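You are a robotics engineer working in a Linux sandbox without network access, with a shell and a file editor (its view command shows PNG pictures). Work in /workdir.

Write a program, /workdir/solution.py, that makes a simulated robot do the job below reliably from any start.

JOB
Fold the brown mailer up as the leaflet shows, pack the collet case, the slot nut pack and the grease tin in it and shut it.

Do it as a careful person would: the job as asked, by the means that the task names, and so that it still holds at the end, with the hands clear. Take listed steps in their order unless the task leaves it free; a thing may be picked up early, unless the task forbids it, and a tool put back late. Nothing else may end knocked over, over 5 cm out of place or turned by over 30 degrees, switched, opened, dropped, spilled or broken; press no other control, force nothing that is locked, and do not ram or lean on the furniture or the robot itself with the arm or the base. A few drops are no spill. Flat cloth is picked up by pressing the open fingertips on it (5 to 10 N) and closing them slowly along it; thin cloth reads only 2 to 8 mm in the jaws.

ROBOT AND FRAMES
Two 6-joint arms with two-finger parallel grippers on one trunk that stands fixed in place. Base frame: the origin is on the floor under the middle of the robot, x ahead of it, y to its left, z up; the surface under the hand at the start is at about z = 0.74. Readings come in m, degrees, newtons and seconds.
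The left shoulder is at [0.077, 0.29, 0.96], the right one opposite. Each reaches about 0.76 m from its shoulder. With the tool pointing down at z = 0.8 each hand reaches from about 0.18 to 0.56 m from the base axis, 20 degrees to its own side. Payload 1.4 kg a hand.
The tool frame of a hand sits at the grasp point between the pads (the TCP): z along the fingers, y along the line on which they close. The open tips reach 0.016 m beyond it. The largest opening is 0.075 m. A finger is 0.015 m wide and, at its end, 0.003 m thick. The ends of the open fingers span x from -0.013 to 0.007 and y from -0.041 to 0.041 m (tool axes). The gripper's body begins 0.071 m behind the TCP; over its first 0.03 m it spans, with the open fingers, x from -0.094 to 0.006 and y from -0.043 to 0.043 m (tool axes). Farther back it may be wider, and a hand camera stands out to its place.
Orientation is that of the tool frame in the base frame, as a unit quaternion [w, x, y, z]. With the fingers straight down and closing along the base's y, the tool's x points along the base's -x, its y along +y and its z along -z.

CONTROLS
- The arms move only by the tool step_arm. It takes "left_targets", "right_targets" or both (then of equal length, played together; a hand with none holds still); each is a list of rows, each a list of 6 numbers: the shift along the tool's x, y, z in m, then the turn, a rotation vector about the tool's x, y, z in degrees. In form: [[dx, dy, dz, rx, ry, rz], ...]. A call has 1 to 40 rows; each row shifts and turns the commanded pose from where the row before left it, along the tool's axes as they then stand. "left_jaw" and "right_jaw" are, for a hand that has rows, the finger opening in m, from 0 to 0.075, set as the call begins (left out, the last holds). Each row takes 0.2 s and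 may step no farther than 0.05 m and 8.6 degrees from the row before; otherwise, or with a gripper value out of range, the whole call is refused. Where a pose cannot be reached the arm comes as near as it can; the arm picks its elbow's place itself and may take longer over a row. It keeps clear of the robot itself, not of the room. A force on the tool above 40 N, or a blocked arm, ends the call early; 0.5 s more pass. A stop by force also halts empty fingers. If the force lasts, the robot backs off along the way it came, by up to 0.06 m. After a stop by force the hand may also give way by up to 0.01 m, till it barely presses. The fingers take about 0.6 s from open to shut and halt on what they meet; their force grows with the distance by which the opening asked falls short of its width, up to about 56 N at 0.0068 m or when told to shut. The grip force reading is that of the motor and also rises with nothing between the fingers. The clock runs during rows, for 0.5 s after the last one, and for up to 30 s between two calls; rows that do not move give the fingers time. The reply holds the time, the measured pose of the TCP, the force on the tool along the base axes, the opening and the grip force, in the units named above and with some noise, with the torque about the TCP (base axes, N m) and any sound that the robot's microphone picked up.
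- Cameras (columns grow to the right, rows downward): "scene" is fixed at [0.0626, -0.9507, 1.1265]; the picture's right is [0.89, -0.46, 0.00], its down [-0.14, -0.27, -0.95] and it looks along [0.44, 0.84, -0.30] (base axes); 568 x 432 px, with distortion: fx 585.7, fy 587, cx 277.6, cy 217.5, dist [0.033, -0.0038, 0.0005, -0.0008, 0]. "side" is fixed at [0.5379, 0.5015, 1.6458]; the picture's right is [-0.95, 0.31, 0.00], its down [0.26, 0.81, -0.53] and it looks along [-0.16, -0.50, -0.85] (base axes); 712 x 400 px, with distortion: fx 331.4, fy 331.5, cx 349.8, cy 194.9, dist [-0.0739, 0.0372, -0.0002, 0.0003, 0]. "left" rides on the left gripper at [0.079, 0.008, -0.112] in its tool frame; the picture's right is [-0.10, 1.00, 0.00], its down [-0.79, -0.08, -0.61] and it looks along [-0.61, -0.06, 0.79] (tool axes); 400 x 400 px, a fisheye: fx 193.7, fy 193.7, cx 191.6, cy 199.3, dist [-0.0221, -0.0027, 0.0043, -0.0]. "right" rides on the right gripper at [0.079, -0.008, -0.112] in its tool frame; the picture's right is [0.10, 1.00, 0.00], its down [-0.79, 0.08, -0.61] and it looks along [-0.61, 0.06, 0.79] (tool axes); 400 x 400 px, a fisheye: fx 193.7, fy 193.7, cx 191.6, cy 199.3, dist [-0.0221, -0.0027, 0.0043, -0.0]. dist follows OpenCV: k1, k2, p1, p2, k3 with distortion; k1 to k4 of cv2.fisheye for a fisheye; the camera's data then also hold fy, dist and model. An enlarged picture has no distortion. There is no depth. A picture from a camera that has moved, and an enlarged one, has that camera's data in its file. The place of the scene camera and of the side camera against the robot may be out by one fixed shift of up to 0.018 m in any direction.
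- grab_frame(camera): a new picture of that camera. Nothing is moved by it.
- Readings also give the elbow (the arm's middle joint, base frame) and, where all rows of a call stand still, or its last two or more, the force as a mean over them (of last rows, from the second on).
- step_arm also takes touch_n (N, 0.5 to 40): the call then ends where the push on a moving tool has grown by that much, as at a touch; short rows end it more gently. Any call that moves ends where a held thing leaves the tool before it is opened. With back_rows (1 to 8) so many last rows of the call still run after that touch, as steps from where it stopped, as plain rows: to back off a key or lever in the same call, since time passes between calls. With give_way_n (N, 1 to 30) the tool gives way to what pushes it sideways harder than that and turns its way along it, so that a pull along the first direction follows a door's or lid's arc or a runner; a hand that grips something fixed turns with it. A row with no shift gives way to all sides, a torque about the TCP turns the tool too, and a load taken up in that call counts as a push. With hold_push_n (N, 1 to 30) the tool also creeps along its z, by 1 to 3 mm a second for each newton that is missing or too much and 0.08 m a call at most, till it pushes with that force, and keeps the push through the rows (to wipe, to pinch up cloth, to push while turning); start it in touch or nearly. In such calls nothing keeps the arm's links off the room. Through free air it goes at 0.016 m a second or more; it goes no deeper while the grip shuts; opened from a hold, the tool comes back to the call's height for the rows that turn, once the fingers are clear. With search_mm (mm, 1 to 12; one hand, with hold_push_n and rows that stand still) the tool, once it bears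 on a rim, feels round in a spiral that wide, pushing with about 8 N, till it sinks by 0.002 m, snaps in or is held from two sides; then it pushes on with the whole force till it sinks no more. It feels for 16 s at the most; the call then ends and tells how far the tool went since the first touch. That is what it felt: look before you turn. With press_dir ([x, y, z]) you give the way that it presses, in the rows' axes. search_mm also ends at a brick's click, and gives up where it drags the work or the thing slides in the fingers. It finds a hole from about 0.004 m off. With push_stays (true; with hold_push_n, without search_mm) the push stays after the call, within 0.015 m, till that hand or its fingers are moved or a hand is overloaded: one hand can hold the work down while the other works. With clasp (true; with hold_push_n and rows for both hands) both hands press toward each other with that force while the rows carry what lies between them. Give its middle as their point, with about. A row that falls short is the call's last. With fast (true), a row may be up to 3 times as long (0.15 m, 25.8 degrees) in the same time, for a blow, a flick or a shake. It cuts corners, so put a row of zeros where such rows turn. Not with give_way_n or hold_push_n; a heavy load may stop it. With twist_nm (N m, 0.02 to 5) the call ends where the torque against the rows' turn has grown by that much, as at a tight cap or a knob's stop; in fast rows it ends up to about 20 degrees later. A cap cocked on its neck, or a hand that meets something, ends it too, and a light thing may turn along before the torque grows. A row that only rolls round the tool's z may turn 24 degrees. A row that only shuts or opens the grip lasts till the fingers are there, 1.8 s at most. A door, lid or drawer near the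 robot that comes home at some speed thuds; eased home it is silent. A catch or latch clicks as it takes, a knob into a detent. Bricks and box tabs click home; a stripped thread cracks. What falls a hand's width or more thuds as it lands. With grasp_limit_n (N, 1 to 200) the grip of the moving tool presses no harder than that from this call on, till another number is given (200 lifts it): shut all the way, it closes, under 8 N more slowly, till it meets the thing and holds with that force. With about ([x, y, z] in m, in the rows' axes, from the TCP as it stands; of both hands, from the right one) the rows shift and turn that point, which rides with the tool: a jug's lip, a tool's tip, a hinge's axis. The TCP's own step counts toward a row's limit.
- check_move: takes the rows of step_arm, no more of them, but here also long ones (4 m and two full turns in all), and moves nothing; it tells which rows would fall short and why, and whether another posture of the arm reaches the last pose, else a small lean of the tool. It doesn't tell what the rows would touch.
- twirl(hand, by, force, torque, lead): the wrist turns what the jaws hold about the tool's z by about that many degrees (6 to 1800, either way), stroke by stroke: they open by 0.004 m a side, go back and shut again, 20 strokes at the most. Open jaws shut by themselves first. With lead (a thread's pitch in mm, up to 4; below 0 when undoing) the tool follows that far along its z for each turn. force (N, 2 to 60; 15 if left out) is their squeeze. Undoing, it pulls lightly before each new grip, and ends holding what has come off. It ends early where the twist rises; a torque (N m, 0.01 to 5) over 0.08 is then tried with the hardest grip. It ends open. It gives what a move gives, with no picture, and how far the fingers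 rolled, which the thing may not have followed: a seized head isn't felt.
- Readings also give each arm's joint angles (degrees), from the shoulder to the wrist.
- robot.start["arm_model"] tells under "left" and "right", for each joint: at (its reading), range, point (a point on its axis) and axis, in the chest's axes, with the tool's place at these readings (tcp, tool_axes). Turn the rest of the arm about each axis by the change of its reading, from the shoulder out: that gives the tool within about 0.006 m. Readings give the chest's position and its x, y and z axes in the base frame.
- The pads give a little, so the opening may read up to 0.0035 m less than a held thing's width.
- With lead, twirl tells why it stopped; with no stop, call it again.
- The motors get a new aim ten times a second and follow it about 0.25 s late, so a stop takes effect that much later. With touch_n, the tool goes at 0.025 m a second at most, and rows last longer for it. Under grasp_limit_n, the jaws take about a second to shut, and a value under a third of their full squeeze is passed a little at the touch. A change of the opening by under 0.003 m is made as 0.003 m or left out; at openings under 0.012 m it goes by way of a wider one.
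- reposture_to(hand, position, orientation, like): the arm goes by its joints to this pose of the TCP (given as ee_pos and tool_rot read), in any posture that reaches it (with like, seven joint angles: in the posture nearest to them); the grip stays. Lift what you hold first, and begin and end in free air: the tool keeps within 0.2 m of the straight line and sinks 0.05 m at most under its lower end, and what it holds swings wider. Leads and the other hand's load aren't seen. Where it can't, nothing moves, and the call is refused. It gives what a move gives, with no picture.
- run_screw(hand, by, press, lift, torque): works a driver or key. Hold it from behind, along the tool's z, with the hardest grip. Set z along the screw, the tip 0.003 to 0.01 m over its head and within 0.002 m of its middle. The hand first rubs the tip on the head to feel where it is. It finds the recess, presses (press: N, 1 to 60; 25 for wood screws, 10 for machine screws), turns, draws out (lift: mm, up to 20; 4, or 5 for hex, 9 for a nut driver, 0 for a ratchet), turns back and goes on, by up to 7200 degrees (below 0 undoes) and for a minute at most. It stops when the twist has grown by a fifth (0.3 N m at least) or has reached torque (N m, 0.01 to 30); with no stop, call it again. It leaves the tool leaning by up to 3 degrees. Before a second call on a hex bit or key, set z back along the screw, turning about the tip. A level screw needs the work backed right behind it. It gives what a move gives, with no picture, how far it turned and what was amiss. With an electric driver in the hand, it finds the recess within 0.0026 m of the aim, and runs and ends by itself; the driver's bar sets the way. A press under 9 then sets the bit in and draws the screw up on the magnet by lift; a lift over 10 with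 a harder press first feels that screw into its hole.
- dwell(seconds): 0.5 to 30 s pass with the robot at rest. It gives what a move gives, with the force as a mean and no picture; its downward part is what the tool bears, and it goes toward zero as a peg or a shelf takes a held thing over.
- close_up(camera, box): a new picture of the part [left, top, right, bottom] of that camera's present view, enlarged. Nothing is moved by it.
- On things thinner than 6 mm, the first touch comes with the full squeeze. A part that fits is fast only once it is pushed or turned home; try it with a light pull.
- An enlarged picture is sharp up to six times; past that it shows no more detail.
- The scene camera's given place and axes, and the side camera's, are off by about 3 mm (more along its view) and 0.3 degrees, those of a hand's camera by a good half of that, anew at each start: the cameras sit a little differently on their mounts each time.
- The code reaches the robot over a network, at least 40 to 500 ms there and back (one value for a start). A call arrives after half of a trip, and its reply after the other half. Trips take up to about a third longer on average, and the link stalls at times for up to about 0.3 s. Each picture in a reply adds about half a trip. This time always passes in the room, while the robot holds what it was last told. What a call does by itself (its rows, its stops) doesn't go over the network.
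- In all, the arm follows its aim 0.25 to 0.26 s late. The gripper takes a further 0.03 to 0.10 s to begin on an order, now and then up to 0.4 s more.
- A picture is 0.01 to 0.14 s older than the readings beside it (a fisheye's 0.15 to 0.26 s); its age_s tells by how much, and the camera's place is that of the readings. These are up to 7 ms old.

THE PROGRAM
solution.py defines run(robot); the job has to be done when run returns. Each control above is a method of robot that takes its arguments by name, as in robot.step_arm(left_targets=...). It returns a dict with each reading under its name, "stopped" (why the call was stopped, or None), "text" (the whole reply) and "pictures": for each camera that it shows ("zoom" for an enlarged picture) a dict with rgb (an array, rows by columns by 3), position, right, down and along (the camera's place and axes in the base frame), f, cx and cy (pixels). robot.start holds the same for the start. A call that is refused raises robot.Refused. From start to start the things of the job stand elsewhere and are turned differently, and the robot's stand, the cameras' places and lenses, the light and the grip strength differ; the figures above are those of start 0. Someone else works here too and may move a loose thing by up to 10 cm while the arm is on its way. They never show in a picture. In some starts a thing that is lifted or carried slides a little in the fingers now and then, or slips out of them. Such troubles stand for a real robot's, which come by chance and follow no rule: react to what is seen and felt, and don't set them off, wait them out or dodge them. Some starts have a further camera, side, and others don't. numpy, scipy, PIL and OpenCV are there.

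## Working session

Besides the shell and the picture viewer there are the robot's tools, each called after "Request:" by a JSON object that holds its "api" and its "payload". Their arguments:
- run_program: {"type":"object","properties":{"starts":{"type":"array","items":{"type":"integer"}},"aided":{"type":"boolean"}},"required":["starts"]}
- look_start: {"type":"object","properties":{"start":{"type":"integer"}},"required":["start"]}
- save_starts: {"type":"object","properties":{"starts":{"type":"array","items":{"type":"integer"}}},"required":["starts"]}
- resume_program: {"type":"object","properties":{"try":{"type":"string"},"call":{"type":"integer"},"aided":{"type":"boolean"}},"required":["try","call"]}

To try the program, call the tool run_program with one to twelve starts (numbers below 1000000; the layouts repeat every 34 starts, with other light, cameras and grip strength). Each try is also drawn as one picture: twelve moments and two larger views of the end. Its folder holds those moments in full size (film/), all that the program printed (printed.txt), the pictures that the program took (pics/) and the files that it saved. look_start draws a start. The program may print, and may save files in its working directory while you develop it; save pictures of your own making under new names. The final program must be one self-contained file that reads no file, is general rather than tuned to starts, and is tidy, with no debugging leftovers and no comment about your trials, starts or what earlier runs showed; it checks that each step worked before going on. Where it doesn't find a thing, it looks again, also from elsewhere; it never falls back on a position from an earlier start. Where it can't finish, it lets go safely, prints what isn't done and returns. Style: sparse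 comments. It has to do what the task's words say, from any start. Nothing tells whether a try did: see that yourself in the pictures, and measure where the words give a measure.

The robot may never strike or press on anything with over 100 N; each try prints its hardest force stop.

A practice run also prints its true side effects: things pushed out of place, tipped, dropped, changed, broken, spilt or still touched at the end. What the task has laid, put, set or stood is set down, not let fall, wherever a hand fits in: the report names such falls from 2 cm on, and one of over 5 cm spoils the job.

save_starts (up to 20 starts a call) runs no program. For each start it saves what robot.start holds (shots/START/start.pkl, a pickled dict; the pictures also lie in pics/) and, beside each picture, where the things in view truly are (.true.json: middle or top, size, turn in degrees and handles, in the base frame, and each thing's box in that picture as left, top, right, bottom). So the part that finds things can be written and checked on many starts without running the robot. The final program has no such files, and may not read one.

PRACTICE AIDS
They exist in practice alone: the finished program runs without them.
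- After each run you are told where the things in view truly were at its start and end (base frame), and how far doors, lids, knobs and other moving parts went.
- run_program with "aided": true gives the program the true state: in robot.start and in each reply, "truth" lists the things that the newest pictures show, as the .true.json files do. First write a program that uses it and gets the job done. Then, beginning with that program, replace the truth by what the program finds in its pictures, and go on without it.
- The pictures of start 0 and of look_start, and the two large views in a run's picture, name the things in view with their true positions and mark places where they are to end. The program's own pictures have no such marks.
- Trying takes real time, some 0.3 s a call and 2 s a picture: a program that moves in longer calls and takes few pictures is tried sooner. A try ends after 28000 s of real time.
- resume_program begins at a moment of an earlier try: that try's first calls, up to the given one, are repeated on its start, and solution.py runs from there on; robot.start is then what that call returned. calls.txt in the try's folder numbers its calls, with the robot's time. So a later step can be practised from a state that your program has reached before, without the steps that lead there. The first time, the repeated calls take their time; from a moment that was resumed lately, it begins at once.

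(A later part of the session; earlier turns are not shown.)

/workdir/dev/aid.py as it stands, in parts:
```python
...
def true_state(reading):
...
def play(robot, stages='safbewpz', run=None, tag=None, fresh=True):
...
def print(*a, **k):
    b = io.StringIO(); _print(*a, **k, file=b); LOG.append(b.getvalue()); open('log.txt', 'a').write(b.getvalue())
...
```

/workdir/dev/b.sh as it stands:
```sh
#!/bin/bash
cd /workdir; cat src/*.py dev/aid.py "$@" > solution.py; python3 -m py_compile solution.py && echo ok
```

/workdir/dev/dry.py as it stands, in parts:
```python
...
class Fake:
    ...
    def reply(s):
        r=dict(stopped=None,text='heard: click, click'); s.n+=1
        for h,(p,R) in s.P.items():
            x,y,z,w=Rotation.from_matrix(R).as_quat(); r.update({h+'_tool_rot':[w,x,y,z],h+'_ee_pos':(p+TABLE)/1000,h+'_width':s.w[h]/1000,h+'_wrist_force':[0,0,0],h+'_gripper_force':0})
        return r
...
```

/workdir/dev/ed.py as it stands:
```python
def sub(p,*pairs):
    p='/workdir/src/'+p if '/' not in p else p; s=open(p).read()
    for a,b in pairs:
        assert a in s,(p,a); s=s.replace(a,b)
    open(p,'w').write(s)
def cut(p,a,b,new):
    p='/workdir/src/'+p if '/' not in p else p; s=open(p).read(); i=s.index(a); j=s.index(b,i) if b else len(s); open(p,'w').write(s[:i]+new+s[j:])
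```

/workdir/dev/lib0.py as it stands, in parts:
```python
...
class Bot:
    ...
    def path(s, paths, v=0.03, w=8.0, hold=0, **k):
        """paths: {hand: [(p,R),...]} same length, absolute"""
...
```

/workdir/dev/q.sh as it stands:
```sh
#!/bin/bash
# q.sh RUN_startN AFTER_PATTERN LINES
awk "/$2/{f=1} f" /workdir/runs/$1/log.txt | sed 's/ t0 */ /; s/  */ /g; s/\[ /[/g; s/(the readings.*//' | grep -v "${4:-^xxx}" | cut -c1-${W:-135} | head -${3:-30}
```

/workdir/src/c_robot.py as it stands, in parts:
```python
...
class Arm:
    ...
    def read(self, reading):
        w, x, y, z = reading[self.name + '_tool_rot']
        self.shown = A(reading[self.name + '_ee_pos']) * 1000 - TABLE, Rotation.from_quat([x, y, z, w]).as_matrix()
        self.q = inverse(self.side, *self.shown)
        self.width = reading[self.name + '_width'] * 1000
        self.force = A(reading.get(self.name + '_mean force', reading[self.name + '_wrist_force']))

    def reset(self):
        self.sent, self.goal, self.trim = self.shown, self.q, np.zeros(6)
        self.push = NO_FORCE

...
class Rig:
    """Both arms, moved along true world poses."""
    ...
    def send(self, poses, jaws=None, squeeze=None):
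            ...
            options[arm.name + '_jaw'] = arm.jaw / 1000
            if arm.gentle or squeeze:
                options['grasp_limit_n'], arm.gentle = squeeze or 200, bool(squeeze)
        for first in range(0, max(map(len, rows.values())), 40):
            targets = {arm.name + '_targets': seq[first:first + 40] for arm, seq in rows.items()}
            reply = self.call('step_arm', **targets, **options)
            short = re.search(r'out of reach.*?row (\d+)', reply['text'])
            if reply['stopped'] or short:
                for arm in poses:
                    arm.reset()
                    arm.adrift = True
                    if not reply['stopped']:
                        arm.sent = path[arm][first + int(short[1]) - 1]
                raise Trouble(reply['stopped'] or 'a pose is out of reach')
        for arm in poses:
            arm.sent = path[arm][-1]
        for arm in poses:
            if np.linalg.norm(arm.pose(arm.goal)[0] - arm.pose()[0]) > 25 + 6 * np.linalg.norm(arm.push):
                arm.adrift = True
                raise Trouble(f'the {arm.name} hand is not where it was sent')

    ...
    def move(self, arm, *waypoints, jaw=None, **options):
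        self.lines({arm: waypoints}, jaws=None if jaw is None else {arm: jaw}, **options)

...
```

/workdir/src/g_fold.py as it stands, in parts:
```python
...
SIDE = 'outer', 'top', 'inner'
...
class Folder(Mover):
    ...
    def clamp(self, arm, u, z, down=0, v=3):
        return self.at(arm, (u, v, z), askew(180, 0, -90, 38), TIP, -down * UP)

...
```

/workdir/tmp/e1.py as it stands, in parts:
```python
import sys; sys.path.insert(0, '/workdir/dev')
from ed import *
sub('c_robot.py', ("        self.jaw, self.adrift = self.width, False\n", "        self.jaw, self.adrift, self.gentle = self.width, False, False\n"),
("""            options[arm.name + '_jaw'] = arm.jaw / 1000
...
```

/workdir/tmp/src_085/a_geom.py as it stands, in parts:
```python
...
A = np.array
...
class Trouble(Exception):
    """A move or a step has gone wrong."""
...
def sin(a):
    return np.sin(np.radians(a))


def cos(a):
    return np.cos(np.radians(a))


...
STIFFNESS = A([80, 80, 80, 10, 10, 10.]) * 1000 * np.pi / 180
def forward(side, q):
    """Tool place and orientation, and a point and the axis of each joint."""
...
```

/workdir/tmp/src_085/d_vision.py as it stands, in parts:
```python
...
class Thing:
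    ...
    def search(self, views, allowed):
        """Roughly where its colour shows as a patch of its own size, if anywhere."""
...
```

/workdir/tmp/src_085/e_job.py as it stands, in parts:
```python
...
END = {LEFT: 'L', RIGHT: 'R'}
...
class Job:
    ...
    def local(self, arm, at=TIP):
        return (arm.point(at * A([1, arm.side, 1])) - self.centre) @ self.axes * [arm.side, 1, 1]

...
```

Request:
{"api": "resume_program", "payload": {"try": "076_start41", "call": 228, "aided": true}}

```text
start 41: the program ran to its end; ended at 855 s after 212 calls; force stops 0; side effects: none; picture: runs/086_start41/film.png
truly, at the start (base frame, m): brown mailer middle [0.259, 0.145, 0.741], turned -93.0 degrees; collet case middle [0.298, -0.142, 0.75], turned 0.0 degrees; brown mailer inside top [0.263, 0.145, 0.743], turned -93.0 degrees; slot nut pack middle [0.473, -0.068, 0.751], turned -118.0 degrees; grease tin middle [0.419, 0.348, 0.749], turned -87.0 degrees; brown mailer right inner wall middle [0.25, -0.034, 0.741], turned to 0.0 degrees (shut 90.0, open 0.0); brown mailer right wall top middle [0.251, -0.005, 0.741], turned to 0.0 degrees (shut 90.0, open 0.0); brown mailer right outer wall middle [0.253, 0.025, 0.741], turned to -0.0 degrees (shut 90.0, open 0.0); brown mailer right back ear middle [0.332, 0.028, 0.741], turned to 0.0 degrees (shut 90.0, open 0.0); brown mailer right front ear middle [0.174, 0.036, 0.741], turned to -0.0 degrees (shut 90.0, open 0.0); brown mailer left outer wall middle [0.265, 0.265, 0.741], turned to -0.0 degrees (shut 90.0, open 0.0); brown mailer left wall top middle [0.267, 0.295, 0.741], turned to 0.0 degrees (shut 90.0, open 0.0); brown mailer left back ear middle [0.344, 0.254, 0.741],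 turned to 0.0 degrees (shut 90.0, open 0.0); brown mailer left inner wall middle [0.269, 0.324, 0.741], turned to 0.0 degrees (shut 90.0, open 0.0); brown mailer right lid wing middle [0.414, 0.036, 0.741], turned to 0.0 degrees (shut 90.0, open 0.0); brown mailer left front ear middle [0.186, 0.263, 0.741], turned to -0.0 degrees (shut 90.0, open 0.0)
truly, at the end (base frame, m): brown mailer middle [0.403, 0.024, 0.741], turned -91.0 degrees; collet case middle [0.242, -0.215, 0.75], turned 69.0 degrees; brown mailer inside top [0.407, 0.024, 0.743], turned -91.0 degrees; slot nut pack middle [0.236, -0.357, 0.751], turned -113.0 degrees; grease tin middle [0.467, 0.458, 0.749], turned -88.0 degrees; brown mailer left lid wing middle [0.46, 0.124, 0.848], turned to 3.6 degrees (shut 90.0, open 0.0); brown mailer right lid wing middle [0.456, -0.078, 0.848], turned to -0.9 degrees (shut 90.0, open 0.0); brown mailer right wall top middle [0.401, -0.066, 0.795], turned to 81.3 degrees (shut 90.0, open 0.0); brown mailer left wall top middle [0.405, 0.115, 0.795], turned to 81.7 degrees (shut 90.0, open 0.0); brown mailer tuck flap middle [0.459, 0.023, 0.922], turned to 0.1 degrees (shut 90.0, open 0.0); brown mailer right outer wall middle [0.401, -0.069, 0.768], turned to 89.6 degrees (shut 90.0, open 0.0); brown mailer right inner wall middle [0.401, -0.062, 0.77], turned to 98.9 degrees (shut 90.0, open 0.0); brown mailer right front ear middle [0.37, -0.065, 0.767], turned to 89.5 degrees (shut 90.0, open 0.0); brown mailer left back ear middle [0.436, 0.114, 0.767], turned to 89.5 degrees (shut 90.0, open 0.0); brown mailer right back ear middle [0.432, -0.067, 0.767], turned to 89.5 degrees (shut 90.0, open 0.0); brown mailer left outer wall middle [0.405,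 0.118, 0.768], turned to 89.5 degrees (shut 90.0, open 0.0)
truly, parts that move: brown mailer right inner wall turns from 90 (shut) to 0 (open) degrees: 0 at the start, 0 to 112.9 on the way, 98.9 at the end; brown mailer right wall top turns from 90 (shut) to 0 (open) degrees: 0 at the start, 0 to 98.5 on the way, 81.3 at the end; brown mailer right outer wall turns from 90 (shut) to 0 (open) degrees: -0 at the start, -0.6 to 90.5 on the way, 89.6 at the end; brown mailer right back ear turns from 90 (shut) to 0 (open) degrees: 0 at the start, 0 to 90 on the way, 89.5 at the end; brown mailer right front ear turns from 90 (shut) to 0 (open) degrees: -0 at the start, -0 to 90 on the way, 89.5 at the end; brown mailer left outer wall turns from 90 (shut) to 0 (open) degrees: -0 at the start, -1.2 to 90.5 on the way, 89.5 at the end; brown mailer left wall top turns from 90 (shut) to 0 (open) degrees: 0 at the start, 0 to 98.7 on the way, 81.7 at the end; brown mailer left back ear turns from 90 (shut) to 0 (open) degrees: 0 at the start, 0 to 92.3 on the way, 89.5 at the end
[423] seen [377.9 142.3 -87.4] err [-16.1  11.3   1.7] back=89/85 lid=1/5 wingR=-1/3
[440] seen [391.7  36.3 -89.8] err [-11.3  12.3   1.4] back=89/85 lid=0/6
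== saved w at call 440 t=855
```

```bash
cd /workdir && dev/q.sh 086_start41 . 70
```

```text
[234] ears at [-92 8 17] F [0 0 0] w2.7 | 394,128 y-86.9 front=82 back=80 feL=88 beL=88 wingL=5 feR=84
[235] ears held at [-92 3 3] F [-1 0 -12] w3.0 | 394,128 y-86.1 front=90 back=90
[239] prised 22 r51/54 at [-197 -1 19] F [6 1 0] w52.4 | 394,128 y-86.3 beR=82 outerR=4 topR=8 innerR=8
[240] prised 54 r49/54 at [-180 -2 40] F [4 1 -2] w52.1 | 394,128 y-86.3 outerR=7 topR=30 innerR=16
[241] let go | 394,128 y-86.3 outerR=-1 topR=11 innerR=4
[248] under at [-192 -2 3] F [1 0 -1] w32.1 | 394,128 y-86.3 
[249] scooped | 394,128 y-86.3 outerR=17
[256] (90, 38, 17, 12, 38, 50, 3, 28, 0) at [-70 -4 79] F [2 2 -3] w49.7 | 394,128 y-86.4 feR=90 beR=90 outerR=90 topR=38 innerR=15
[260] (90, 88, 58, 0, 36, 56, 3, 42, 1) at [-63 -2 24] F [0 1 -3] w55.9 | 394,128 y-86.4 outerR=89 topR=98 innerR=45
[262] shut at [-90 3 24] F [-2 -1 2] w8.9 | 394,128 y-86.4 outerR=90 topR=68 innerR=112
[263] eased 5.7 at [-90 3 24] F [0 0 0] w10.8 | 394,128 y-86.4 topR=70 innerR=107
[264] slid 4.3 at [-90 -3 5] F [-2 -2 -6] w10.5 | 394,128 y-86.6 innerR=109
[274] ears at [-92 4 18] F [0 0 0] w2.7 | 394,130 y-86.9 
[275] ears held at [-93 1 5] F [0 -1 -10] w3.0 | 394,130 y-86.9 front=92 back=92 feL=89 beL=89 outerR=89 innerR=96
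[276] shut at [-88 0 12] F [-2 -1 0] w8.6 | 393,130 y-87.2 outerR=90 innerR=111
[277] eased 19.9 at [-88 -1 12] F [-1 -1 1] w8.9 | 393,130 y-87.2 
[278] slid 49.3 at [-89 -7 3] F [0 1 -12] w8.4 | 393,130 y-87.3 
[288] ears at [-93 11 17] F [0 0 0] w2.7 | 393,130 y-86.9 front=83 outerR=89 topR=71 innerR=95
[289] ears held at [-93 8 5] F [0 0 -12] w2.7 | 393,130 y-86.9 feL=88
[290] shut at [-88 -1 14] F [-4 -2 2] w8.6 | 392,131 y-87.2 t1 outerR=90 topR=69 innerR=111
[291] eased 2.4 at [-88 -1 16] F [-2 -1 1] w9.7 | 392,131 y-87.2 innerR=110
[292] slid 1.7 at [-89 -8 3] F [-2 -1 -8] w9.7 | 392,131 y-87.2 
[302] ears at [-94 7 17] F [0 0 1] w2.7 | 392,131 y-87.2 feL=89 topR=70
[303] ears held at [-94 5 4] F [-1 0 -11] w2.7 | 392,131 y-87.2 
[304] shut at [-87 2 13] F [-2 -1 0] w8.6 | 392,132 y-87.2 
[305] eased 2.1 at [-87 1 14] F [-1 -1 1] w9.7 | 392,132 y-87.2 
[306] slid 1.6 at [-88 -4 3] F [-1 0 -11] w9.7 | 392,132 y-87.2 
[316] ears at [-95 -2 16] F [-1 0 0] w2.4 | 391,130 y-87.6 back=83 feL=87 beL=80 topR=73 innerR=97
[317] ears held at [-97 -1 6] F [0 3 -17] w2.7 | 391,130 y-88.1 front=90 back=84 feL=83 beL=75 innerR=95
[318] shut at [-88 0 12] F [-4 -2 2] w8.6 | 390,131 y-88.6 t1 topR=67 innerR=113
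[319] eased 47.6 at [-88 -1 11] F [0 0 0] w8.6 | 390,130 y-88.8 beL=74 topR=72 innerR=108
[320] slid 47.0 at [-89 -3 9] F [-2 0 -13] w8.6 | 390,130 y-88.8 
[330] ears at [-90 15 19] F [0 0 0] w3.0 | 389,130 y-90.7 back=83 feL=92 beL=92 topR=74 innerR=105
[331] ears held at [-90 7 3] F [1 -1 -12] w3.0 | 389,131 y-90.7 back=92
[332] shut at [-88 2 12] F [-3 -3 0] w8.9 | 389,131 y-90.3 topR=76
[333] eased 1.6 at [-88 2 13] F [-2 -1 1] w10.0 | 389,131 y-90.3 
[334] slid 1.7 at [-89 -4 3] F [-1 0 -9] w10.3 | 389,130 y-90.3 topR=78 innerR=102
[340] out | 389,130 y-90.2 front=84 feL=85 beL=81 innerR=101
[345] seen [374.6 141.6 -88.9] err [-14.4 11.6 1.1] feR=89/76 beR=90/79 topR=78/53 innerR=101/78
[353] ears at [-94 7 15] F [0 1 0] w2.7 | 393,133 y-88.5 feL=88 beL=88
[354] ears held at [-93 5 3] F [0 1 -12] w3.0 | 393,133 y-88.1 front=90
[357] caught | 393,133 y-88.1 
[358] caught | 393,133 y-88.1 
[359] caught | 393,133 y-88.1 
[361] shut at [-89 1 15] F [-2 -1 0] w8.9 | 392,133 y-88.6 t1 innerR=102
[362] eased 1.3 at [-89 1 15] F [-1 0 1] w9.7 | 392,133 y-88.6 
 [363] text: heard: click, click
[363] slid 2.2 at [-90 -5 4] F [-2 -2 -7] w10.0 | 392,133 y-88.6 topR=80 innerR=100
[369] out | 392,133 y-88.5 feL=85 beL=81 innerR=99
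[377] seen [377.2 143.2 -87.2] err [-14.8 10.2 1.3] 
[384] wall held at [-92 2 13] F [1 1 -12] w8.6 | 393,131 y-88.8 
[388] prised 25 r49/54 at [-195 -2 21] F [6 0 -1] w52.4 | 393,131 y-89.1 outerL=4 topL=8 innerL=8
[389] prised 57 r48/54 at [-176 -2 40] F [5 0 -2] w51.8 | 393,131 y-89.1 wingL=4 outerL=7 topL=30 innerL=17
[390] let go | 393,131 y-88.8 topL=10 innerL=4
[395] under at [-192 -2 3] F [1 1 0] w31.9 | 393,131 y-89.1 outerL=-1
[396] scooped | 394,131 y-89.0 back=89 outerL=18
[403] (90, 38, 17, 12, 38, 50, 3, 28, 0) at [-60 -4 79] F [1 1 -3] w50.0 | 394,131 y-89.1 feL=90 beL=90 outerL=90 topL=43 innerL=16
[407] (90, 88, 58, 0, 36, 56, 3, 42, 1) at [-63 -5 19] F [-1 1 -3] w56.2 | 394,131 y-89.1 outerL=89 topL=98 innerL=50
[409] shut at [-89 0 21] F [-2 -2 3] w8.4 | 394,131 y-89.1 t1 topL=70 innerL=110
[410] eased 3.5 at [-88 0 21] F [0 -1 1] w9.5 | 394,131 y-89.1 topL=72 innerL=108
 [411] text: heard: click, click
[411] slid 3.4 at [-90 -12 5] F [-2 -2 -4] w9.7 | 393,131 y-89.1 topL=82 innerL=99
[417] out | 394,131 y-89.1 front=89
[423] seen [377.9 142.3 -87.4] err [-16.1 11.3 1.7] back=89/85 lid=1/5 wingR=-1/3
[440] seen [391.7 36.3 -89.8] err [-11.3 12.3 1.4] back=89/85 lid=0/6
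== saved w at call 440 t=855
```

```bash
cd /workdir; for r in runs/0[67]*_start*; do if [ -f $r/log.txt ] && grep -q "eased" $r/log.txt; then echo "$r $(grep -c eased $r/log.txt) $(grep -c 'heard: click' $r/log.txt)"; fi; done | tr '\n' ';'
```

```text
runs/073_start9 2 2;runs/074_start1 2 2;runs/074_start8 1 0;
```

```bash
cd /workdir && python3 - <<'EOF'
import glob,re
for r in sorted(glob.glob('runs/0[67]*_start*')):
    try: L=open(r+'/log.txt').read().split('\n')
    except: continue
    st={}; out=[]
    for i,l in enumerate(L):
        for k,v in re.findall(r'(\w+)=(-?\d+)(?![/\d])',l.split('|')[-1] if '|' in l else ''): st[k]=int(v)
        if '] eased' in l:
            e='R' if st.get('outerL',0)<60 else 'L'
            m=re.search(r'eased ([\d.]+) at \[(.*?)\].*w([\d.]+)',l)
            nxt=' '.join(L[i+1:i+3]); ok='click' in L[i+1] or 'click' in L[i-1] or 'click' in L[i-2]
            s=re.search(r'slid ([\d.]+) at \[(.*?)\] F \[(.*?)\] w([\d.]+)',nxt)
            if m and s: out.append(f"{e} f{st.get('front')} b{st.get('back')} t{st.get('top'+e)}/{st.get('inner'+e)} g{m[1]} w{m[3]} z{m[2].split()[2]} -> {' '.join(s[2].split()[1:])} F{s[3].split()[2]} g{s[1]} {'OK' if ok else '--'}")
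    if out: print(r[5:], ' | '.join(out[:3]))
EOF
```

```text
073_start9 L fNone b87 t70/106 g5.6 w11.0 z24 -> -2 5 F-4 g2.2 OK
074_start8 R f79 b0 t1/None g0.1 w1.9 z64 -> 8 17 F0 g0.0 --
```

```bash
cd /workdir && ls runs | tr '\n' ' ' | cut -c1-3000 | tail -c 700; echo; grep -l "slid" runs/*/log.txt | tr '\n' ' '; echo; diff tmp/src_076/g_fold.py tmp/src_085/g_fold.py | grep -A22 "def lock_side" | head -40; for s in 40 44 36; do dev/q.sh 076_start$s hooked 12; done
```

```text
7_start9 048_start9 049_start9 050_start9 051_start9 052_start9 053_start9 054_start9 055_start9 056_start9 057_start9 058_start9 059_start9 060_start9 061_start9 062_start9 063_start9 064_start9 065_start9 066_start9 067_start9 068_start9 069_start9 070_start9 071_start9 072_start0 072_start8 073_start9 074_start1 074_start23 074_start8 075_start23 075_start34 075_start35 075_start39 075_start45 075_start49 075_start54 075_start8 076_start36 076_start37 076_start38 076_start40 076_start41 076_start44 076_start46 076_start47 076_start56 076_start59 076_start73 076_start79 077_start47 078_start47 079_start47 080_start47 081_start47 082_start41 083_start41 084_start41 085_start41 086_start41 

runs/073_start9/log.txt runs/074_start1/log.txt runs/074_start8/log.txt runs/075_start23/log.txt runs/075_start34/log.txt runs/075_start35/log.txt runs/075_start45/log.txt runs/075_start49/log.txt runs/075_start54/log.txt runs/075_start8/log.txt runs/076_start36/log.txt runs/076_start37/log.txt runs/076_start40/log.txt runs/076_start41/log.txt runs/076_start44/log.txt runs/076_start46/log.txt runs/076_start47/log.txt runs/076_start56/log.txt runs/076_start59/log.txt runs/076_start73/log.txt runs/076_start79/log.txt runs/082_start41/log.txt runs/086_start41/log.txt 
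<     def lock_side(self, arm):
<         """Squeeze a rolled side together and drag its tabs into the slots, then press them home from above."""
<         def on_top(height, push=0):
<             return self.at(arm, (u, 2, height), lean(225, 15, 180), TIP, -push * UP)
< 
<         rig, clicks = self.rig, self.rig.clicks + 2
---
>     def lock_side(self, arm, clicks):
>         """Squeeze a rolled side together, ease the grip and stroke it downward until both tabs click home."""
>         rig = self.rig
239,242c239,248
<         for height in (22, 14, 18):
<             rig.move(arm, self.clamp(arm, -89, height), jaw=2, speed=30, rest=4)
<             tell(self, 'shut', arm)
<             if arm.width < 10.5:
---
>         for height, slack in ((22, 1.), (15, .7), (22, 1.3), (18, 1.), (22, .6)):
>             with suppress(Trouble):
>                 rig.move(arm, self.clamp(arm, -89, height), jaw=2, speed=30, rest=4)
>                 tell(self, 'shut', arm)
>                 if 7 < arm.width < 10.5:
>                     rig.grip(arm, arm.width + slack, 6)
>                     tell(self, f'eased {rig.reading[arm.name + "_gripper_force"]}', arm)
>                     rig.move(arm, *(self.clamp(arm, -89, height - sink, push) for sink, push in ((0, 5), (3, 9), (5, 11))), speed=15, rest=2)
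>             tell(self, f'slid {rig.reading[arm.name + "_gripper_force"]}', arm)
>             if rig.clicks >= clicks or arm.width < 7:
244,247c250,251
<             rig.move(arm, self.clamp(arm, -84, 14), jaw=24, speed=30, rest=2)
<         if not 7 < arm.width < 10.5:
<             raise Trouble('the side wall is not between the fingers')
[206] hooked at [-100 18 113] F [0 -2 1] w75.0 | 378,11 y-88.5 back=85
[210] (90, 88, 58, 0, 36, 56, 3, 42, 1) at [-78 -11 12] F [1 1 -1] w56.0 | 377,11 y-87.6 
[212] shut at [-90 3 18] F [-1 -1 0] w2.9 | 375,11 y-88.8 feR=88 beR=87
rolling a side wall in: the side wall is not between the fingers
[221] seen [369.6 19.9 -87.3] err [-5.4 8.9 1.5] topR=0/21 innerR=-1/-24
[226] hold -24 3 11 at [-25 -2 -2] F [-1 0 -10] w0.0 | 375,11 y-88.6 back=80 feR=83 beR=82
[230] prised 25 r51/54 at [-196 0 21] F [7 1 0] w52.6 | 375,11 y-88.8 outerR=3 topR=10 innerR=8
[231] prised 53 r51/54 at [-181 -1 41] F [6 0 -3] w52.5 | 375,11 y-88.8 outerR=-0 topR=31 innerR=20
[232] let go | 375,11 y-88.8 topR=10 innerR=4
[237] under at [-191 -4 4] F [1 0 1] w32.0 | 375,11 y-88.8 
[238] scooped | 375,11 y-88.7 outerR=18 topR=12 innerR=6
[245] (90, 38, 17, 12, 38, 50, 3, 28, 0) at [-59 -3 84] F [2 1 -3] w49.9 | 375,11 y-88.8 back=79 feR=90 beR=91 outerR=90 topR=36 innerR
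[244] hooked at [-98 17 115] F [1 -2 1] w74.7 | 390,22 y-86.9 back=90
[248] (90, 88, 58, 0, 36, 56, 3, 42, 1) at [-63 -2 20] F [0 1 -3] w56.0 | 389,20 y-86.3 topR=85 innerR=61
[250] shut at [-88 2 19] F [-1 -1 1] w8.6 | 391,25 y-86.0 topR=68 innerR=112
 [252] text: heard: click, click
[252] slid 8.3 at [-92 -3 10] F [-1 1 -11] w9.3 | 388,23 y-86.3 front=87 topR=82 innerR=98
[257] out | 389,22 y-86.3 
[262] seen [385.6 25.3 -85.3] err [-3.4 3.3 1. ] 
[268] wall held at [-93 1 10] F [1 0 -12] w8.6 | 389,22 y-86.3 
[272] prised 25 r51/54 at [-196 -2 22] F [6 0 1] w52.2 | 390,21 y-86.6 outerL=5 topL=8 innerL=8
[273] prised 57 r49/54 at [-177 -4 41] F [4 0 -1] w51.8 | 390,21 y-86.6 outerL=2 topL=36 innerL=16
[274] let go | 390,21 y-86.9 topL=14 innerL=4
[279] under at [-189 -6 2] F [1 -1 0] w31.7 | 390,21 y-86.6 outerL=-0
[202] hooked at [-99 19 116] F [0 -1 0] w74.9 | 382,75 y-85.1 back=88 lid=2 wingL=5 feR=90 beR=90 topR=42 innerR=13
[206] (90, 88, 58, 0, 36, 56, 3, 42, 1) at [-66 -5 22] F [1 1 -2] w55.9 | 381,75 y-84.5 topR=76 innerR=75
[208] shut at [-91 -1 20] F [-1 0 1] w8.9 | 381,74 y-83.8 back=86 topR=69 innerR=111
[210] slid 6.6 at [-90 -3 15] F [-1 0 -10] w9.4 | 381,75 y-83.3 topR=70 innerR=110
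rolling a side wall in: the right hand is not where it was sent
[224] fit 0.564 | 346,-50 y2.6 back=71 lid=-13 tuck=-1 feR=84 beR=79 outerR=51 topR=40 innerR=68
[224] seen [336.9 -54.5 2. ] err [-9.1 -4.5 -0.6] front=82/85 back=71/64 lid=-13/-3 topR=40/53 innerR=68/38
 [225] text: left hand short: row 11 (row 11: the arm would meet the robot's body; short by 0.004 m and 1.0 degrees)
rolling a side wall in: a pose is out of reach
 [226] text: left hand short: row 1 (row 1: the arm would meet the robot's body; short by 0.016 m and 4.0 degrees)
 [227] text: left hand short: row 1 (row 1: the arm would meet the robot's body; short by 0.022 m and 8.0 degrees)
[233] seen [276.1 -89.4 -4.2] err [-9.9 -2.4 -1.1] back=81/89 lid=12/-1 tuck=1/-2 outerR=48/45 topR=40/65 innerR=68/39
```

```bash
cd /workdir && cat > dev/x6.py <<'EOF'
def fine(job, arm, tag):
    ang = true_state(job.rig.reading)[2]; e = END[arm.side]; o, t, i = (ang.get(k + e, np.nan) for k in SIDE)
    u = -93.2 - 53.1 * cos(o) - 6.8 * cos(o + t) - 54.4 * cos(o + t + i); z = 1.5 + 53.1 * sin(o) + 6.8 * sin(o + t) + 54.4 * sin(o + t + i)
    print(f'[{job.rig.n}] {tag} at {job.local(arm).round().astype(int)} Fz{-arm.force[2]:.0f} w{arm.width:.1f} g{job.rig.reading[arm.name + "_gripper_force"]} | {o} {t} {i} tab {u:.2f} {z:.2f} f{ang.get("front", 0):.0f} b{ang.get("back", 0):.0f}')
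def lock_side(self, arm, clicks, first):
    rig = self.rig
    rig.move(arm, self.clamp(arm, -80, 18), jaw=34, speed=30, rest=2); fine(self, arm, 'in')
    for limit, height in ((7, 22), (10, 22), (5, 18), (14, 22), (7, 14)):
        rig.move(arm, self.clamp(arm, -86, height), jaw=18, speed=30, rest=2); fine(self, arm, f'-- {limit}')
        rig.move(arm, self.clamp(arm, -89, height), jaw=0, speed=30, rest=14, squeeze=limit); fine(self, arm, 'shut')
        for sink, push in ((0, 3), (2, 6), (4, 9), (6, 12), (8, 15)):
            rig.move(arm, self.clamp(arm, -89, height - sink, push), speed=15, rest=1); fine(self, arm, 'slid')
            if rig.clicks >= clicks or self.local(arm)[2] < 5: break
        if rig.clicks >= clicks: break
        rig.move(arm, self.clamp(arm, -88, 12), jaw=18, speed=30, rest=2)
    rig.move(arm, self.clamp(arm, -89, 14), jaw=60, speed=30, rest=3)
    rig.move(arm, self.clamp(arm, -89, 75), speed=60)
    if rig.clicks < clicks or not first: raise SystemExit
Folder.lock_side = lock_side
def run(robot): play(robot, 'w', '076_start41', 'e', fresh=False)
EOF
dev/b.sh dev/x6.py
```

```text
ok
```

Request:
{"api": "resume_program", "payload": {"try": "076_start41", "call": 228, "aided": true}}

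```text
start 41: the program ran to its end; ended at 563 s after 43 calls; force stops 0; side effects: none; picture: runs/087_start41/film.png
truly, at the start (base frame, m): brown mailer middle [0.259, 0.145, 0.741], turned -93.0 degrees; collet case middle [0.298, -0.142, 0.75], turned 0.0 degrees; brown mailer inside top [0.263, 0.145, 0.743], turned -93.0 degrees; slot nut pack middle [0.473, -0.068, 0.751], turned -118.0 degrees; grease tin middle [0.419, 0.348, 0.749], turned -87.0 degrees; brown mailer right inner wall middle [0.25, -0.034, 0.741], turned to 0.0 degrees (shut 90.0, open 0.0); brown mailer right wall top middle [0.251, -0.005, 0.741], turned to 0.0 degrees (shut 90.0, open 0.0); brown mailer right outer wall middle [0.253, 0.025, 0.741], turned to -0.0 degrees (shut 90.0, open 0.0); brown mailer right back ear middle [0.332, 0.028, 0.741], turned to 0.0 degrees (shut 90.0, open 0.0); brown mailer right front ear middle [0.174, 0.036, 0.741], turned to -0.0 degrees (shut 90.0, open 0.0); brown mailer left outer wall middle [0.265, 0.265, 0.741], turned to -0.0 degrees (shut 90.0, open 0.0); brown mailer left wall top middle [0.267, 0.295, 0.741], turned to 0.0 degrees (shut 90.0, open 0.0); brown mailer left back ear middle [0.344, 0.254, 0.741], turned to 0.0 degrees (shut 90.0, open 0.0); brown mailer left inner wall middle [0.269, 0.324, 0.741], turned to 0.0 degrees (shut 90.0, open 0.0); brown mailer right lid wing middle [0.414, 0.036, 0.741], turned to 0.0 degrees (shut 90.0, open 0.0); brown mailer left front ear middle [0.186, 0.263, 0.741], turned to -0.0 degrees (shut 90.0, open 0.0)
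truly, at the end (base frame, m): brown mailer middle [0.403, 0.124, 0.741], turned -89.0 degrees; collet case middle [0.242, -0.215, 0.75], turned 69.0 degrees; brown mailer inside top [0.407, 0.124, 0.743], turned -89.0 degrees; slot nut pack middle [0.236, -0.357, 0.751], turned -113.0 degrees; grease tin middle [0.467, 0.458, 0.749], turned -88.0 degrees; brown mailer left lid wing middle [0.458, 0.226, 0.848], turned to 4.8 degrees (shut 90.0, open 0.0); brown mailer tuck flap middle [0.463, 0.125, 0.922], turned to 0.1 degrees (shut 90.0, open 0.0); brown mailer right lid wing middle [0.463, 0.024, 0.848], turned to -1.2 degrees (shut 90.0, open 0.0); brown mailer left back ear middle [0.434, 0.218, 0.768], turned to 80.7 degrees (shut 90.0, open 0.0); brown mailer left inner wall middle [0.401, 0.303, 0.742], turned to 0.0 degrees (shut 90.0, open 0.0); brown mailer lid middle [0.461, 0.125, 0.847], turned to 0.5 degrees (shut 90.0, open 0.0); brown mailer left wall top middle [0.401, 0.274, 0.742], turned to 0.2 degrees (shut 90.0, open 0.0); brown mailer left front ear middle [0.371, 0.216, 0.767], turned to 84.6 degrees (shut 90.0, open 0.0); brown mailer left outer wall middle [0.402, 0.244, 0.742], turned to 0.1 degrees (shut 90.0, open 0.0); brown mailer right wall top middle [0.404, 0.034, 0.796], turned to 69.5 degrees (shut 90.0, open 0.0); brown mailer back wall middle [0.458, 0.125, 0.768], turned to 87.8 degrees (shut 90.0, open 0.0)
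truly, parts that move: brown mailer right inner wall turns from 90 (shut) to 0 (open) degrees: 0 at the start, 0 to 109.2 on the way, 108.9 at the end; brown mailer right wall top turns from 90 (shut) to 0 (open) degrees: 0 at the start, 0 to 98.7 on the way, 69.5 at the end; brown mailer right outer wall turns from 90 (shut) to 0 (open) degrees: -0 at the start, -0.4 to 90.5 on the way, 89.8 at the end; brown mailer right back ear turns from 90 (shut) to 0 (open) degrees: 0 at the start, 0 to 90 on the way, 89.5 at the end; brown mailer right front ear turns from 90 (shut) to 0 (open) degrees: -0 at the start, -0 to 90 on the way, 89.5 at the end; brown mailer left outer wall turns from 90 (shut) to 0 (open) degrees: -0 at the start, -0 to 1.3 on the way, 0.1 at the end; brown mailer left wall top turns from 90 (shut) to 0 (open) degrees: 0 at the start, 0 to 0.2 on the way, 0.2 at the end; brown mailer left back ear turns from 90 (shut) to 0 (open) degrees: 0 at the start, 0 to 87.5 on the way, 80.7 at the end
looking at the mailer: the left hand is not where it was sent
FAILED Trouble('the mailer does not look as it should') [('fold_sides', 1636), ('attempt', 928), ('g', 1871), ('inspect', 894)]
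[271]  | 403,124 y-89.5 t0 feL=85 beL=81 topR=70
```

```bash
cd /workdir && grep "tab \|click\|ears" runs/087_start41/log.txt | sed 's/  */ /g' | cut -c1-120
```

```text
[234] ears at [-91 8 17] F [0 0 0] w2.7 | 395,127 y-86.4 t0 front=82 back=80 feL=86 beL=87 wingL=5 feR=84
[235] ears held at [-92 3 3] F [ 0 0 -12] w3.0 | 394,128 y-86.4 t0 front=90 back=89
[259] in at [-79 4 20] Fz-2 w34.3 g1.1 | 88.6 98.1 48.2 tab -56.46 9.28 f90 b89
```

```bash
cd /workdir && dev/q.sh 087_start41 "259" 14; tail -14 runs/087_start41/calls.txt | cut -c1-200
```

```text
[259] in at [-79 4 20] Fz-2 w34.3 g1.1 | 88.6 98.1 48.2 tab -56.46 9.28 f90 b89
 [260] stopped: stopped in row 4 (right hand): the held thing left the tool; the commanded pose is now the measured one
rolling a side wall in: stopped in row 4 (right hand): the held thing left the tool; the commanded pose is now the measured one
looking at the mailer: the left hand is not where it was sent
looking at the mailer: the left hand is not where it was sent
looking at the mailer: the left hand is not where it was sent
FAILED Trouble('the mailer does not look as it should') [('fold_sides', 1636), ('attempt', 928), ('g', 1871), ('inspect', 894)]
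[271] | 403,124 y-89.5 feL=85 beL=81 topR=70
258 536.5 s step_arm
259 537.8 s step_arm
260 539.8 s step_arm
261 541.1 s step_arm
262 543.9 s step_arm
263 545.5 s step_arm
264 548.5 s step_arm
265 549.8 s step_arm
266 551.4 s step_arm
267 554.1 s step_arm
268 557.3 s step_arm
269 558.7 s step_arm
270 560.1 s step_arm
271 562.8 s step_arm
```

View /workdir/runs/087_start41/film.png

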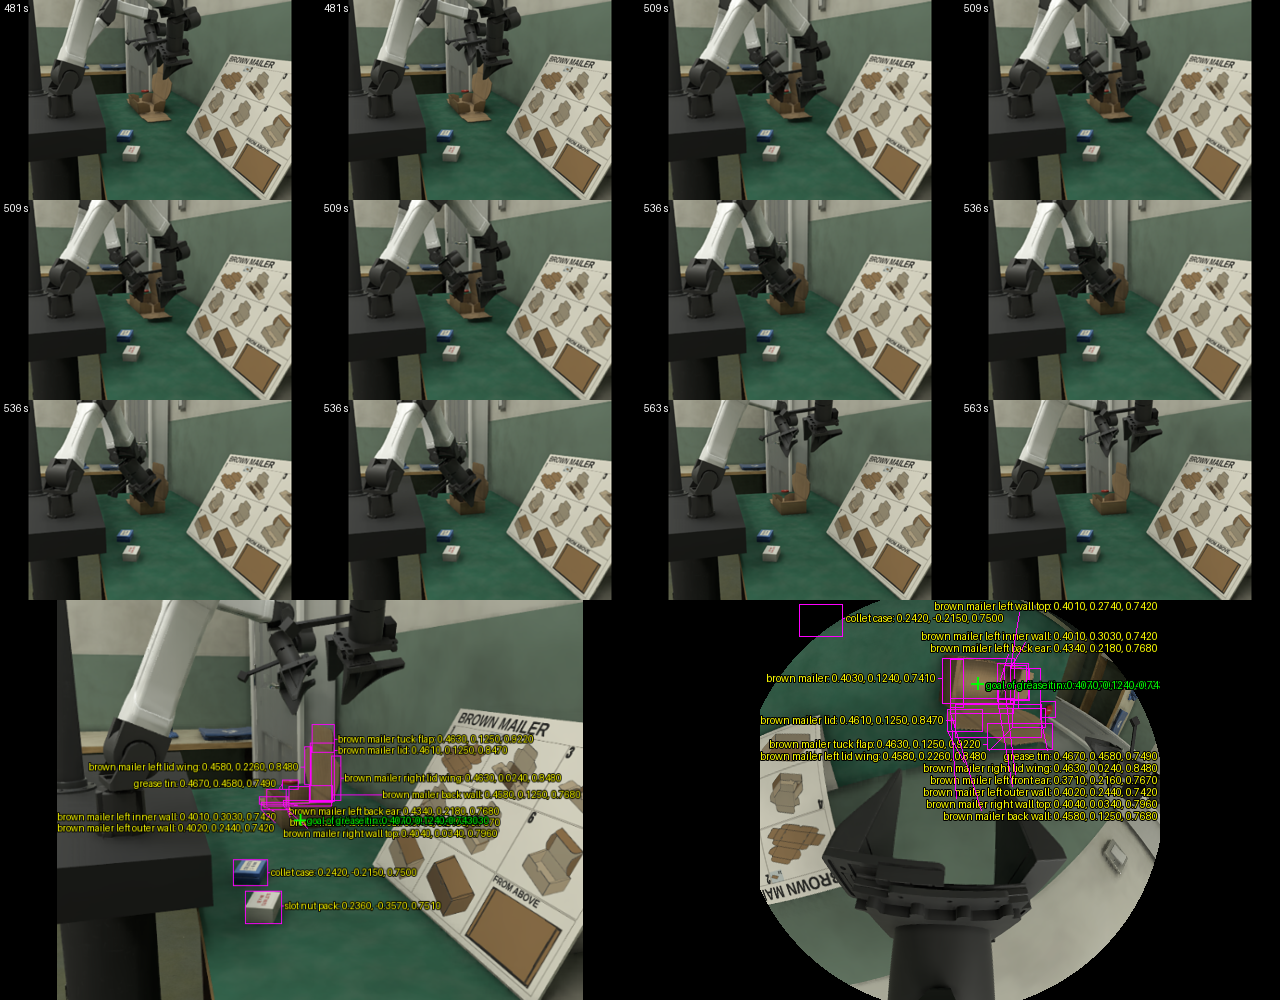

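```bash
cd /workdir && python3 - <<'EOF'
import sys; sys.path.insert(0, '/workdir/dev')
from ed import *
sub('c_robot.py', ("""                for arm in poses:
                    arm.reset()
                    arm.adrift = True
""", """                for arm in self.arms if reply['stopped'] else poses:
                    arm.reset()
                    arm.adrift = True
"""),
("""                arm.adrift = True
                raise Trouble(f'the {arm.name} hand""", """                arm.adrift = True
                if np.linalg.norm(arm.force) < 3:
                    arm.reset()
                raise Trouble(f'the {arm.name} hand"""))
s=open('dev/x6.py').read()
s=s.replace("""        rig.move(arm, self.clamp(arm, -86, height), jaw=18, speed=30, rest=2); fine(self, arm, f'-- {limit}')
        rig.move(arm, self.clamp(arm, -89, height), jaw=0, speed=30, rest=14, squeeze=limit); fine(self, arm, 'shut')
""","""        print('--', limit)
        for k in range(3):
            with suppress(Trouble):
                rig.move(arm, self.clamp(arm, -89, height), jaw=0, speed=30, rest=14, squeeze=limit); break
        fine(self, arm, 'shut')
""").replace("            rig.move(arm, self.clamp(arm, -89, height - sink, push), speed=15, rest=1); fine","            with suppress(Trouble): rig.move(arm, self.clamp(arm, -89, height - sink, push), speed=15, rest=1)\n            fine")
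s=s.replace("def run(robot)", '''_send = Rig.send
def send(self, *a, **k):
    try: _send(self, *a, **k)
    finally:
        out = []
        for arm in self.arms:
            r = self.reading; p, R, pts, axes = forward(arm.side, arm.q)
            tau = np.cross(axes, p - pts) @ -arm.force + axes @ -A(r[arm.name + '_moment']) * 1000
            est = forward(arm.side, arm.q + tau / STIFFNESS)[0]
            out.append(f'{(arm.sent[0] - p).round().astype(int)} est {(est - p).round().astype(int)}')
        print(f'  cmd[{self.n}]', *out)
Rig.send = send
def run(robot)''')
open('dev/x6.py','w').write(s)
EOF
dev/b.sh dev/x6.py
```

```text
ok
```

Request:
{"api": "resume_program", "payload": {"try": "076_start41", "call": 228, "aided": true}}

```text
start 41: the program ran to its end; ended at 592 s after 62 calls; force stops 0; side effects: mailer is still touched; mailer left front ear is still touched; mailer left back ear is still touched; mailer left side is still touched; picture: runs/088_start41/film.png
truly, at the start (base frame, m): brown mailer middle [0.259, 0.145, 0.741], turned -93.0 degrees; collet case middle [0.298, -0.142, 0.75], turned 0.0 degrees; brown mailer inside top [0.263, 0.145, 0.743], turned -93.0 degrees; slot nut pack middle [0.473, -0.068, 0.751], turned -118.0 degrees; grease tin middle [0.419, 0.348, 0.749], turned -87.0 degrees; brown mailer right inner wall middle [0.25, -0.034, 0.741], turned to 0.0 degrees (shut 90.0, open 0.0); brown mailer right wall top middle [0.251, -0.005, 0.741], turned to 0.0 degrees (shut 90.0, open 0.0); brown mailer right outer wall middle [0.253, 0.025, 0.741], turned to -0.0 degrees (shut 90.0, open 0.0); brown mailer right back ear middle [0.332, 0.028, 0.741], turned to 0.0 degrees (shut 90.0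, open 0.0); brown mailer right front ear middle [0.174, 0.036, 0.741], turned to -0.0 degrees (shut 90.0, open 0.0); brown mailer left outer wall middle [0.265, 0.265, 0.741], turned to -0.0 degrees (shut 90.0, open 0.0); brown mailer left wall top middle [0.267, 0.295, 0.741], turned to 0.0 degrees (shut 90.0, open 0.0); brown mailer left back ear middle [0.344, 0.254, 0.741], turned to 0.0 degrees (shut 90.0, open 0.0); brown mailer left inner wall middle [0.269, 0.324, 0.741], turned to 0.0 degrees (shut 90.0, open 0.0); brown mailer right lid wing middle [0.414, 0.036, 0.741], turned to 0.0 degrees (shut 90.0, open 0.0); brown mailer left front ear middle [0.186, 0.263, 0.741], turned to -0.0 degrees (shut 90.0, open 0.0)
truly, at the end (base frame, m): brown mailer middle [0.391, 0.129, 0.742], turned -88.0 degrees; collet case middle [0.242, -0.215, 0.75], turned 69.0 degrees; brown mailer inside top [0.395, 0.129, 0.743], turned -88.0 degrees; slot nut pack middle [0.236, -0.357, 0.751], turned -113.0 degrees; grease tin middle [0.467, 0.458, 0.749], turned -88.0 degrees; brown mailer right wall top middle [0.394, 0.038, 0.796], turned to 77.2 degrees (shut 90.0, open 0.0); brown mailer left front ear middle [0.357, 0.218, 0.767], turned to 88.4 degrees (shut 90.0, open 0.0); brown mailer left outer wall middle [0.387, 0.248, 0.742], turned to 0.3 degrees (shut 90.0, open 0.0); brown mailer left back ear middle [0.419, 0.22, 0.767], turned to 88.5 degrees (shut 90.0, open 0.0); brown mailer right inner wall middle [0.394, 0.042, 0.77], turned to 101.9 degrees (shut 90.0, open 0.0); brown mailer right outer wall middle [0.395, 0.035, 0.768], turned to 89.6 degrees (shut 90.0, open 0.0); brown mailer right front ear middle [0.363, 0.037, 0.767], turned to 89.5 degrees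 (shut 90.0, open 0.0); brown mailer left wall top middle [0.386, 0.278, 0.742], turned to 0.2 degrees (shut 90.0, open 0.0); brown mailer right back ear middle [0.425, 0.04, 0.767], turned to 89.5 degrees (shut 90.0, open 0.0); brown mailer right lid wing middle [0.45, 0.029, 0.848], turned to -1.1 degrees (shut 90.0, open 0.0); brown mailer left inner wall middle [0.385, 0.308, 0.742], turned to -0.0 degrees (shut 90.0, open 0.0)
truly, parts that move: brown mailer right inner wall turns from 90 (shut) to 0 (open) degrees: 0 at the start, 0 to 109.5 on the way, 101.9 at the end; brown mailer right wall top turns from 90 (shut) to 0 (open) degrees: 0 at the start, 0 to 99 on the way, 77.2 at the end; brown mailer right outer wall turns from 90 (shut) to 0 (open) degrees: -0 at the start, -0.3 to 90.5 on the way, 89.6 at the end; brown mailer right back ear turns from 90 (shut) to 0 (open) degrees: 0 at the start, 0 to 90 on the way, 89.5 at the end; brown mailer right front ear turns from 90 (shut) to 0 (open) degrees: -0 at the start, -0 to 90 on the way, 89.5 at the end; brown mailer left outer wall turns from 90 (shut) to 0 (open) degrees: -0 at the start, -0 to 2.2 on the way, 0.3 at the end; brown mailer left wall top turns from 90 (shut) to 0 (open) degrees: 0 at the start, 0 to 0.2 on the way, 0.2 at the end; brown mailer left back ear turns from 90 (shut) to 0 (open) degrees: 0 at the start, 0 to 89.1 on the way, 88.5 at the end
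  cmd[289] [-50  14 -33] est [-52  17 -34] [ 0 -1  8] est [-3 -6 -1]
  cmd[290] [-50  14 -33] est [-50  12 -32] [ 3  1 15] est [-4  0  0]
too many stops
```

```bash
cd /workdir && grep "tab \|click\|ears\|^--\|stopped" runs/088_start41/log.txt | sed 's/  */ /g' | cut -c1-120; grep cmd runs/088_start41/log.txt | sed 's/  */ /g' | awk 'NR%4==1' | head -14
```

```text
[235] ears at [-92 9 18] F [0 0 0] w2.7 | 393,128 y-87.6 t0 front=82 back=79 feL=88 beL=88 wingL=5 feR=84
[236] ears held at [-92 3 3] F [ 0 2 -12] w2.7 | 392,129 y-87.3 t0 front=89 back=90
[262] in at [-78 5 21] Fz-1 w34.3 g1.0 | 88.5 97.8 47.5 tab -55.70 9.94 f89 b89
-- 7
[263] shut at [-85 4 23] Fz-0 w20.0 g6.2 | 88.8 91.2 71.0 tab -69.80 3.15 f89 b89
[264] slid at [-85 4 22] Fz1 w20.0 g6.2 | 88.8 91.1 71.1 tab -69.80 3.16 f89 b89
[265] slid at [-85 3 21] Fz-8 w20.0 g6.5 | 88.8 91.1 71.2 tab -69.89 3.13 f89 b89
[266] slid at [-85 3 20] Fz-11 w20.0 g6.4 | 88.8 91.0 71.2 tab -69.80 3.18 f89 b89
[267] slid at [-85 2 18] Fz-15 w20.5 g8.9 | 88.8 91.0 71.4 tab -69.98 3.11 f89 b89
[268] slid at [-85 1 13] Fz-14 w21.9 g8.9 | 88.8 90.7 71.7 tab -69.98 3.15 f89 b89
-- 10
[270] shut at [-86 4 19] Fz-0 w17.3 g7.2 | 88.8 78.8 89.6 tab -75.62 3.00 f89 b90
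[271] slid at [-86 4 19] Fz1 w17.0 g5.9 | 88.9 78.1 90.6 tab -75.91 2.99 f89 b90
[272] slid at [-86 3 15] Fz-5 w17.0 g6.5 | 88.9 78.0 90.8 tab -76.01 2.98 f89 b89
[273] slid at [-86 2 14] Fz-9 w17.0 g6.2 | 88.9 77.9 91.0 tab -76.10 2.97 f89 b89
[274] slid at [-86 1 13] Fz-10 w17.3 g6.4 | 88.9 77.8 91.1 tab -76.11 2.98 f89 b89
[275] slid at [-87 0 9] Fz-13 w17.5 g8.3 | 88.9 77.7 91.3 tab -76.20 2.97 f89 b89
-- 5
[277] shut at [-85 -1 9] Fz3 w18.4 g3.6 | 88.9 76.5 93.2 tab -76.89 2.98 f89 b89
[278] slid at [-86 -1 8] Fz2 w18.4 g3.6 | 88.9 76.5 93.3 tab -76.98 2.96 f89 b89
[279] slid at [-86 -2 4] Fz-3 w18.4 g2.5 | 88.9 76.4 93.3 tab -76.89 2.99 f89 b89
-- 14
[281] shut at [-89 -2 11] Fz4 w8.9 g28.7 | 89.9 70.6 109.5 tab -86.88 2.47 f89 b89
[282] slid at [-90 -3 11] Fz5 w8.9 g28.2 | 89.9 70.9 109.2 tab -86.87 2.44 f89 b89
[283] slid at [-91 -4 5] Fz-5 w8.6 g27.3 | 89.9 71.9 108.2 tab -86.83 2.32 f89 b89
-- 7
[285] shut at [-90 0 7] Fz0 w9.2 g6.1 | 89.7 76.6 103.7 tab -86.87 1.81 f89 b89
[286] slid at [-90 -1 6] Fz-0 w9.2 g6.4 | 89.7 76.6 103.7 tab -86.87 1.81 f89 b89
[287] slid at [-90 -2 5] Fz-5 w9.2 g6.7 | 89.7 77.0 103.3 tab -86.86 1.76 f88 b89
 cmd[229] [4 0 2] est [-10 3 -1] [-4 -1 6] est [-10 1 0]
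 cmd[233] [ 7 -1 8] est [9 0 6] [-3 0 6] est [-10 -1 0]
 cmd[237] [-50 14 -33] est [-54 23 -34] [-2 -1 -7] est [-1 0 0]
 cmd[241] [-50 13 -33] est [-54 15 -34] [ 1 36 5] est [12 41 12]
 cmd[245] [-50 14 -33] est [-52 19 -34] [ 3 3 -1] est [ 0 -1 -1]
 cmd[249] [-50 13 -33] est [-46 10 -30] [2 6 0] est [15 4 6]
 cmd[253] [-50 13 -33] est [-65 14 -38] [-3 3 6] est [1 4 6]
 cmd[257] [-50 13 -33] est [-46 17 -30] [-10 1 -11] est [-7 16 1]
 cmd[261] [-50 13 -33] est [-56 17 -35] [ -8 -15 -15] est [ 0 -4 -6]
 cmd[265] [-50 13 -33] est [-60 22 -36] [-21 -24 -33] est [-19 -23 -30]
 cmd[269] [-50 13 -33] est [-54 17 -35] [ -2 -6 -10] est [-2 0 -8]
 cmd[273] [-50 14 -33] est [-52 14 -32] [-31 -32 -39] est [-31 -33 -37]
 cmd[277] [-50 14 -33] est [-54 17 -35] [ 3 -6 12] est [ 2 -7 4]
 cmd[281] [-50 14 -33] est [-53 18 -35] [ 4 -2 13] est [ 6 2 11]
```

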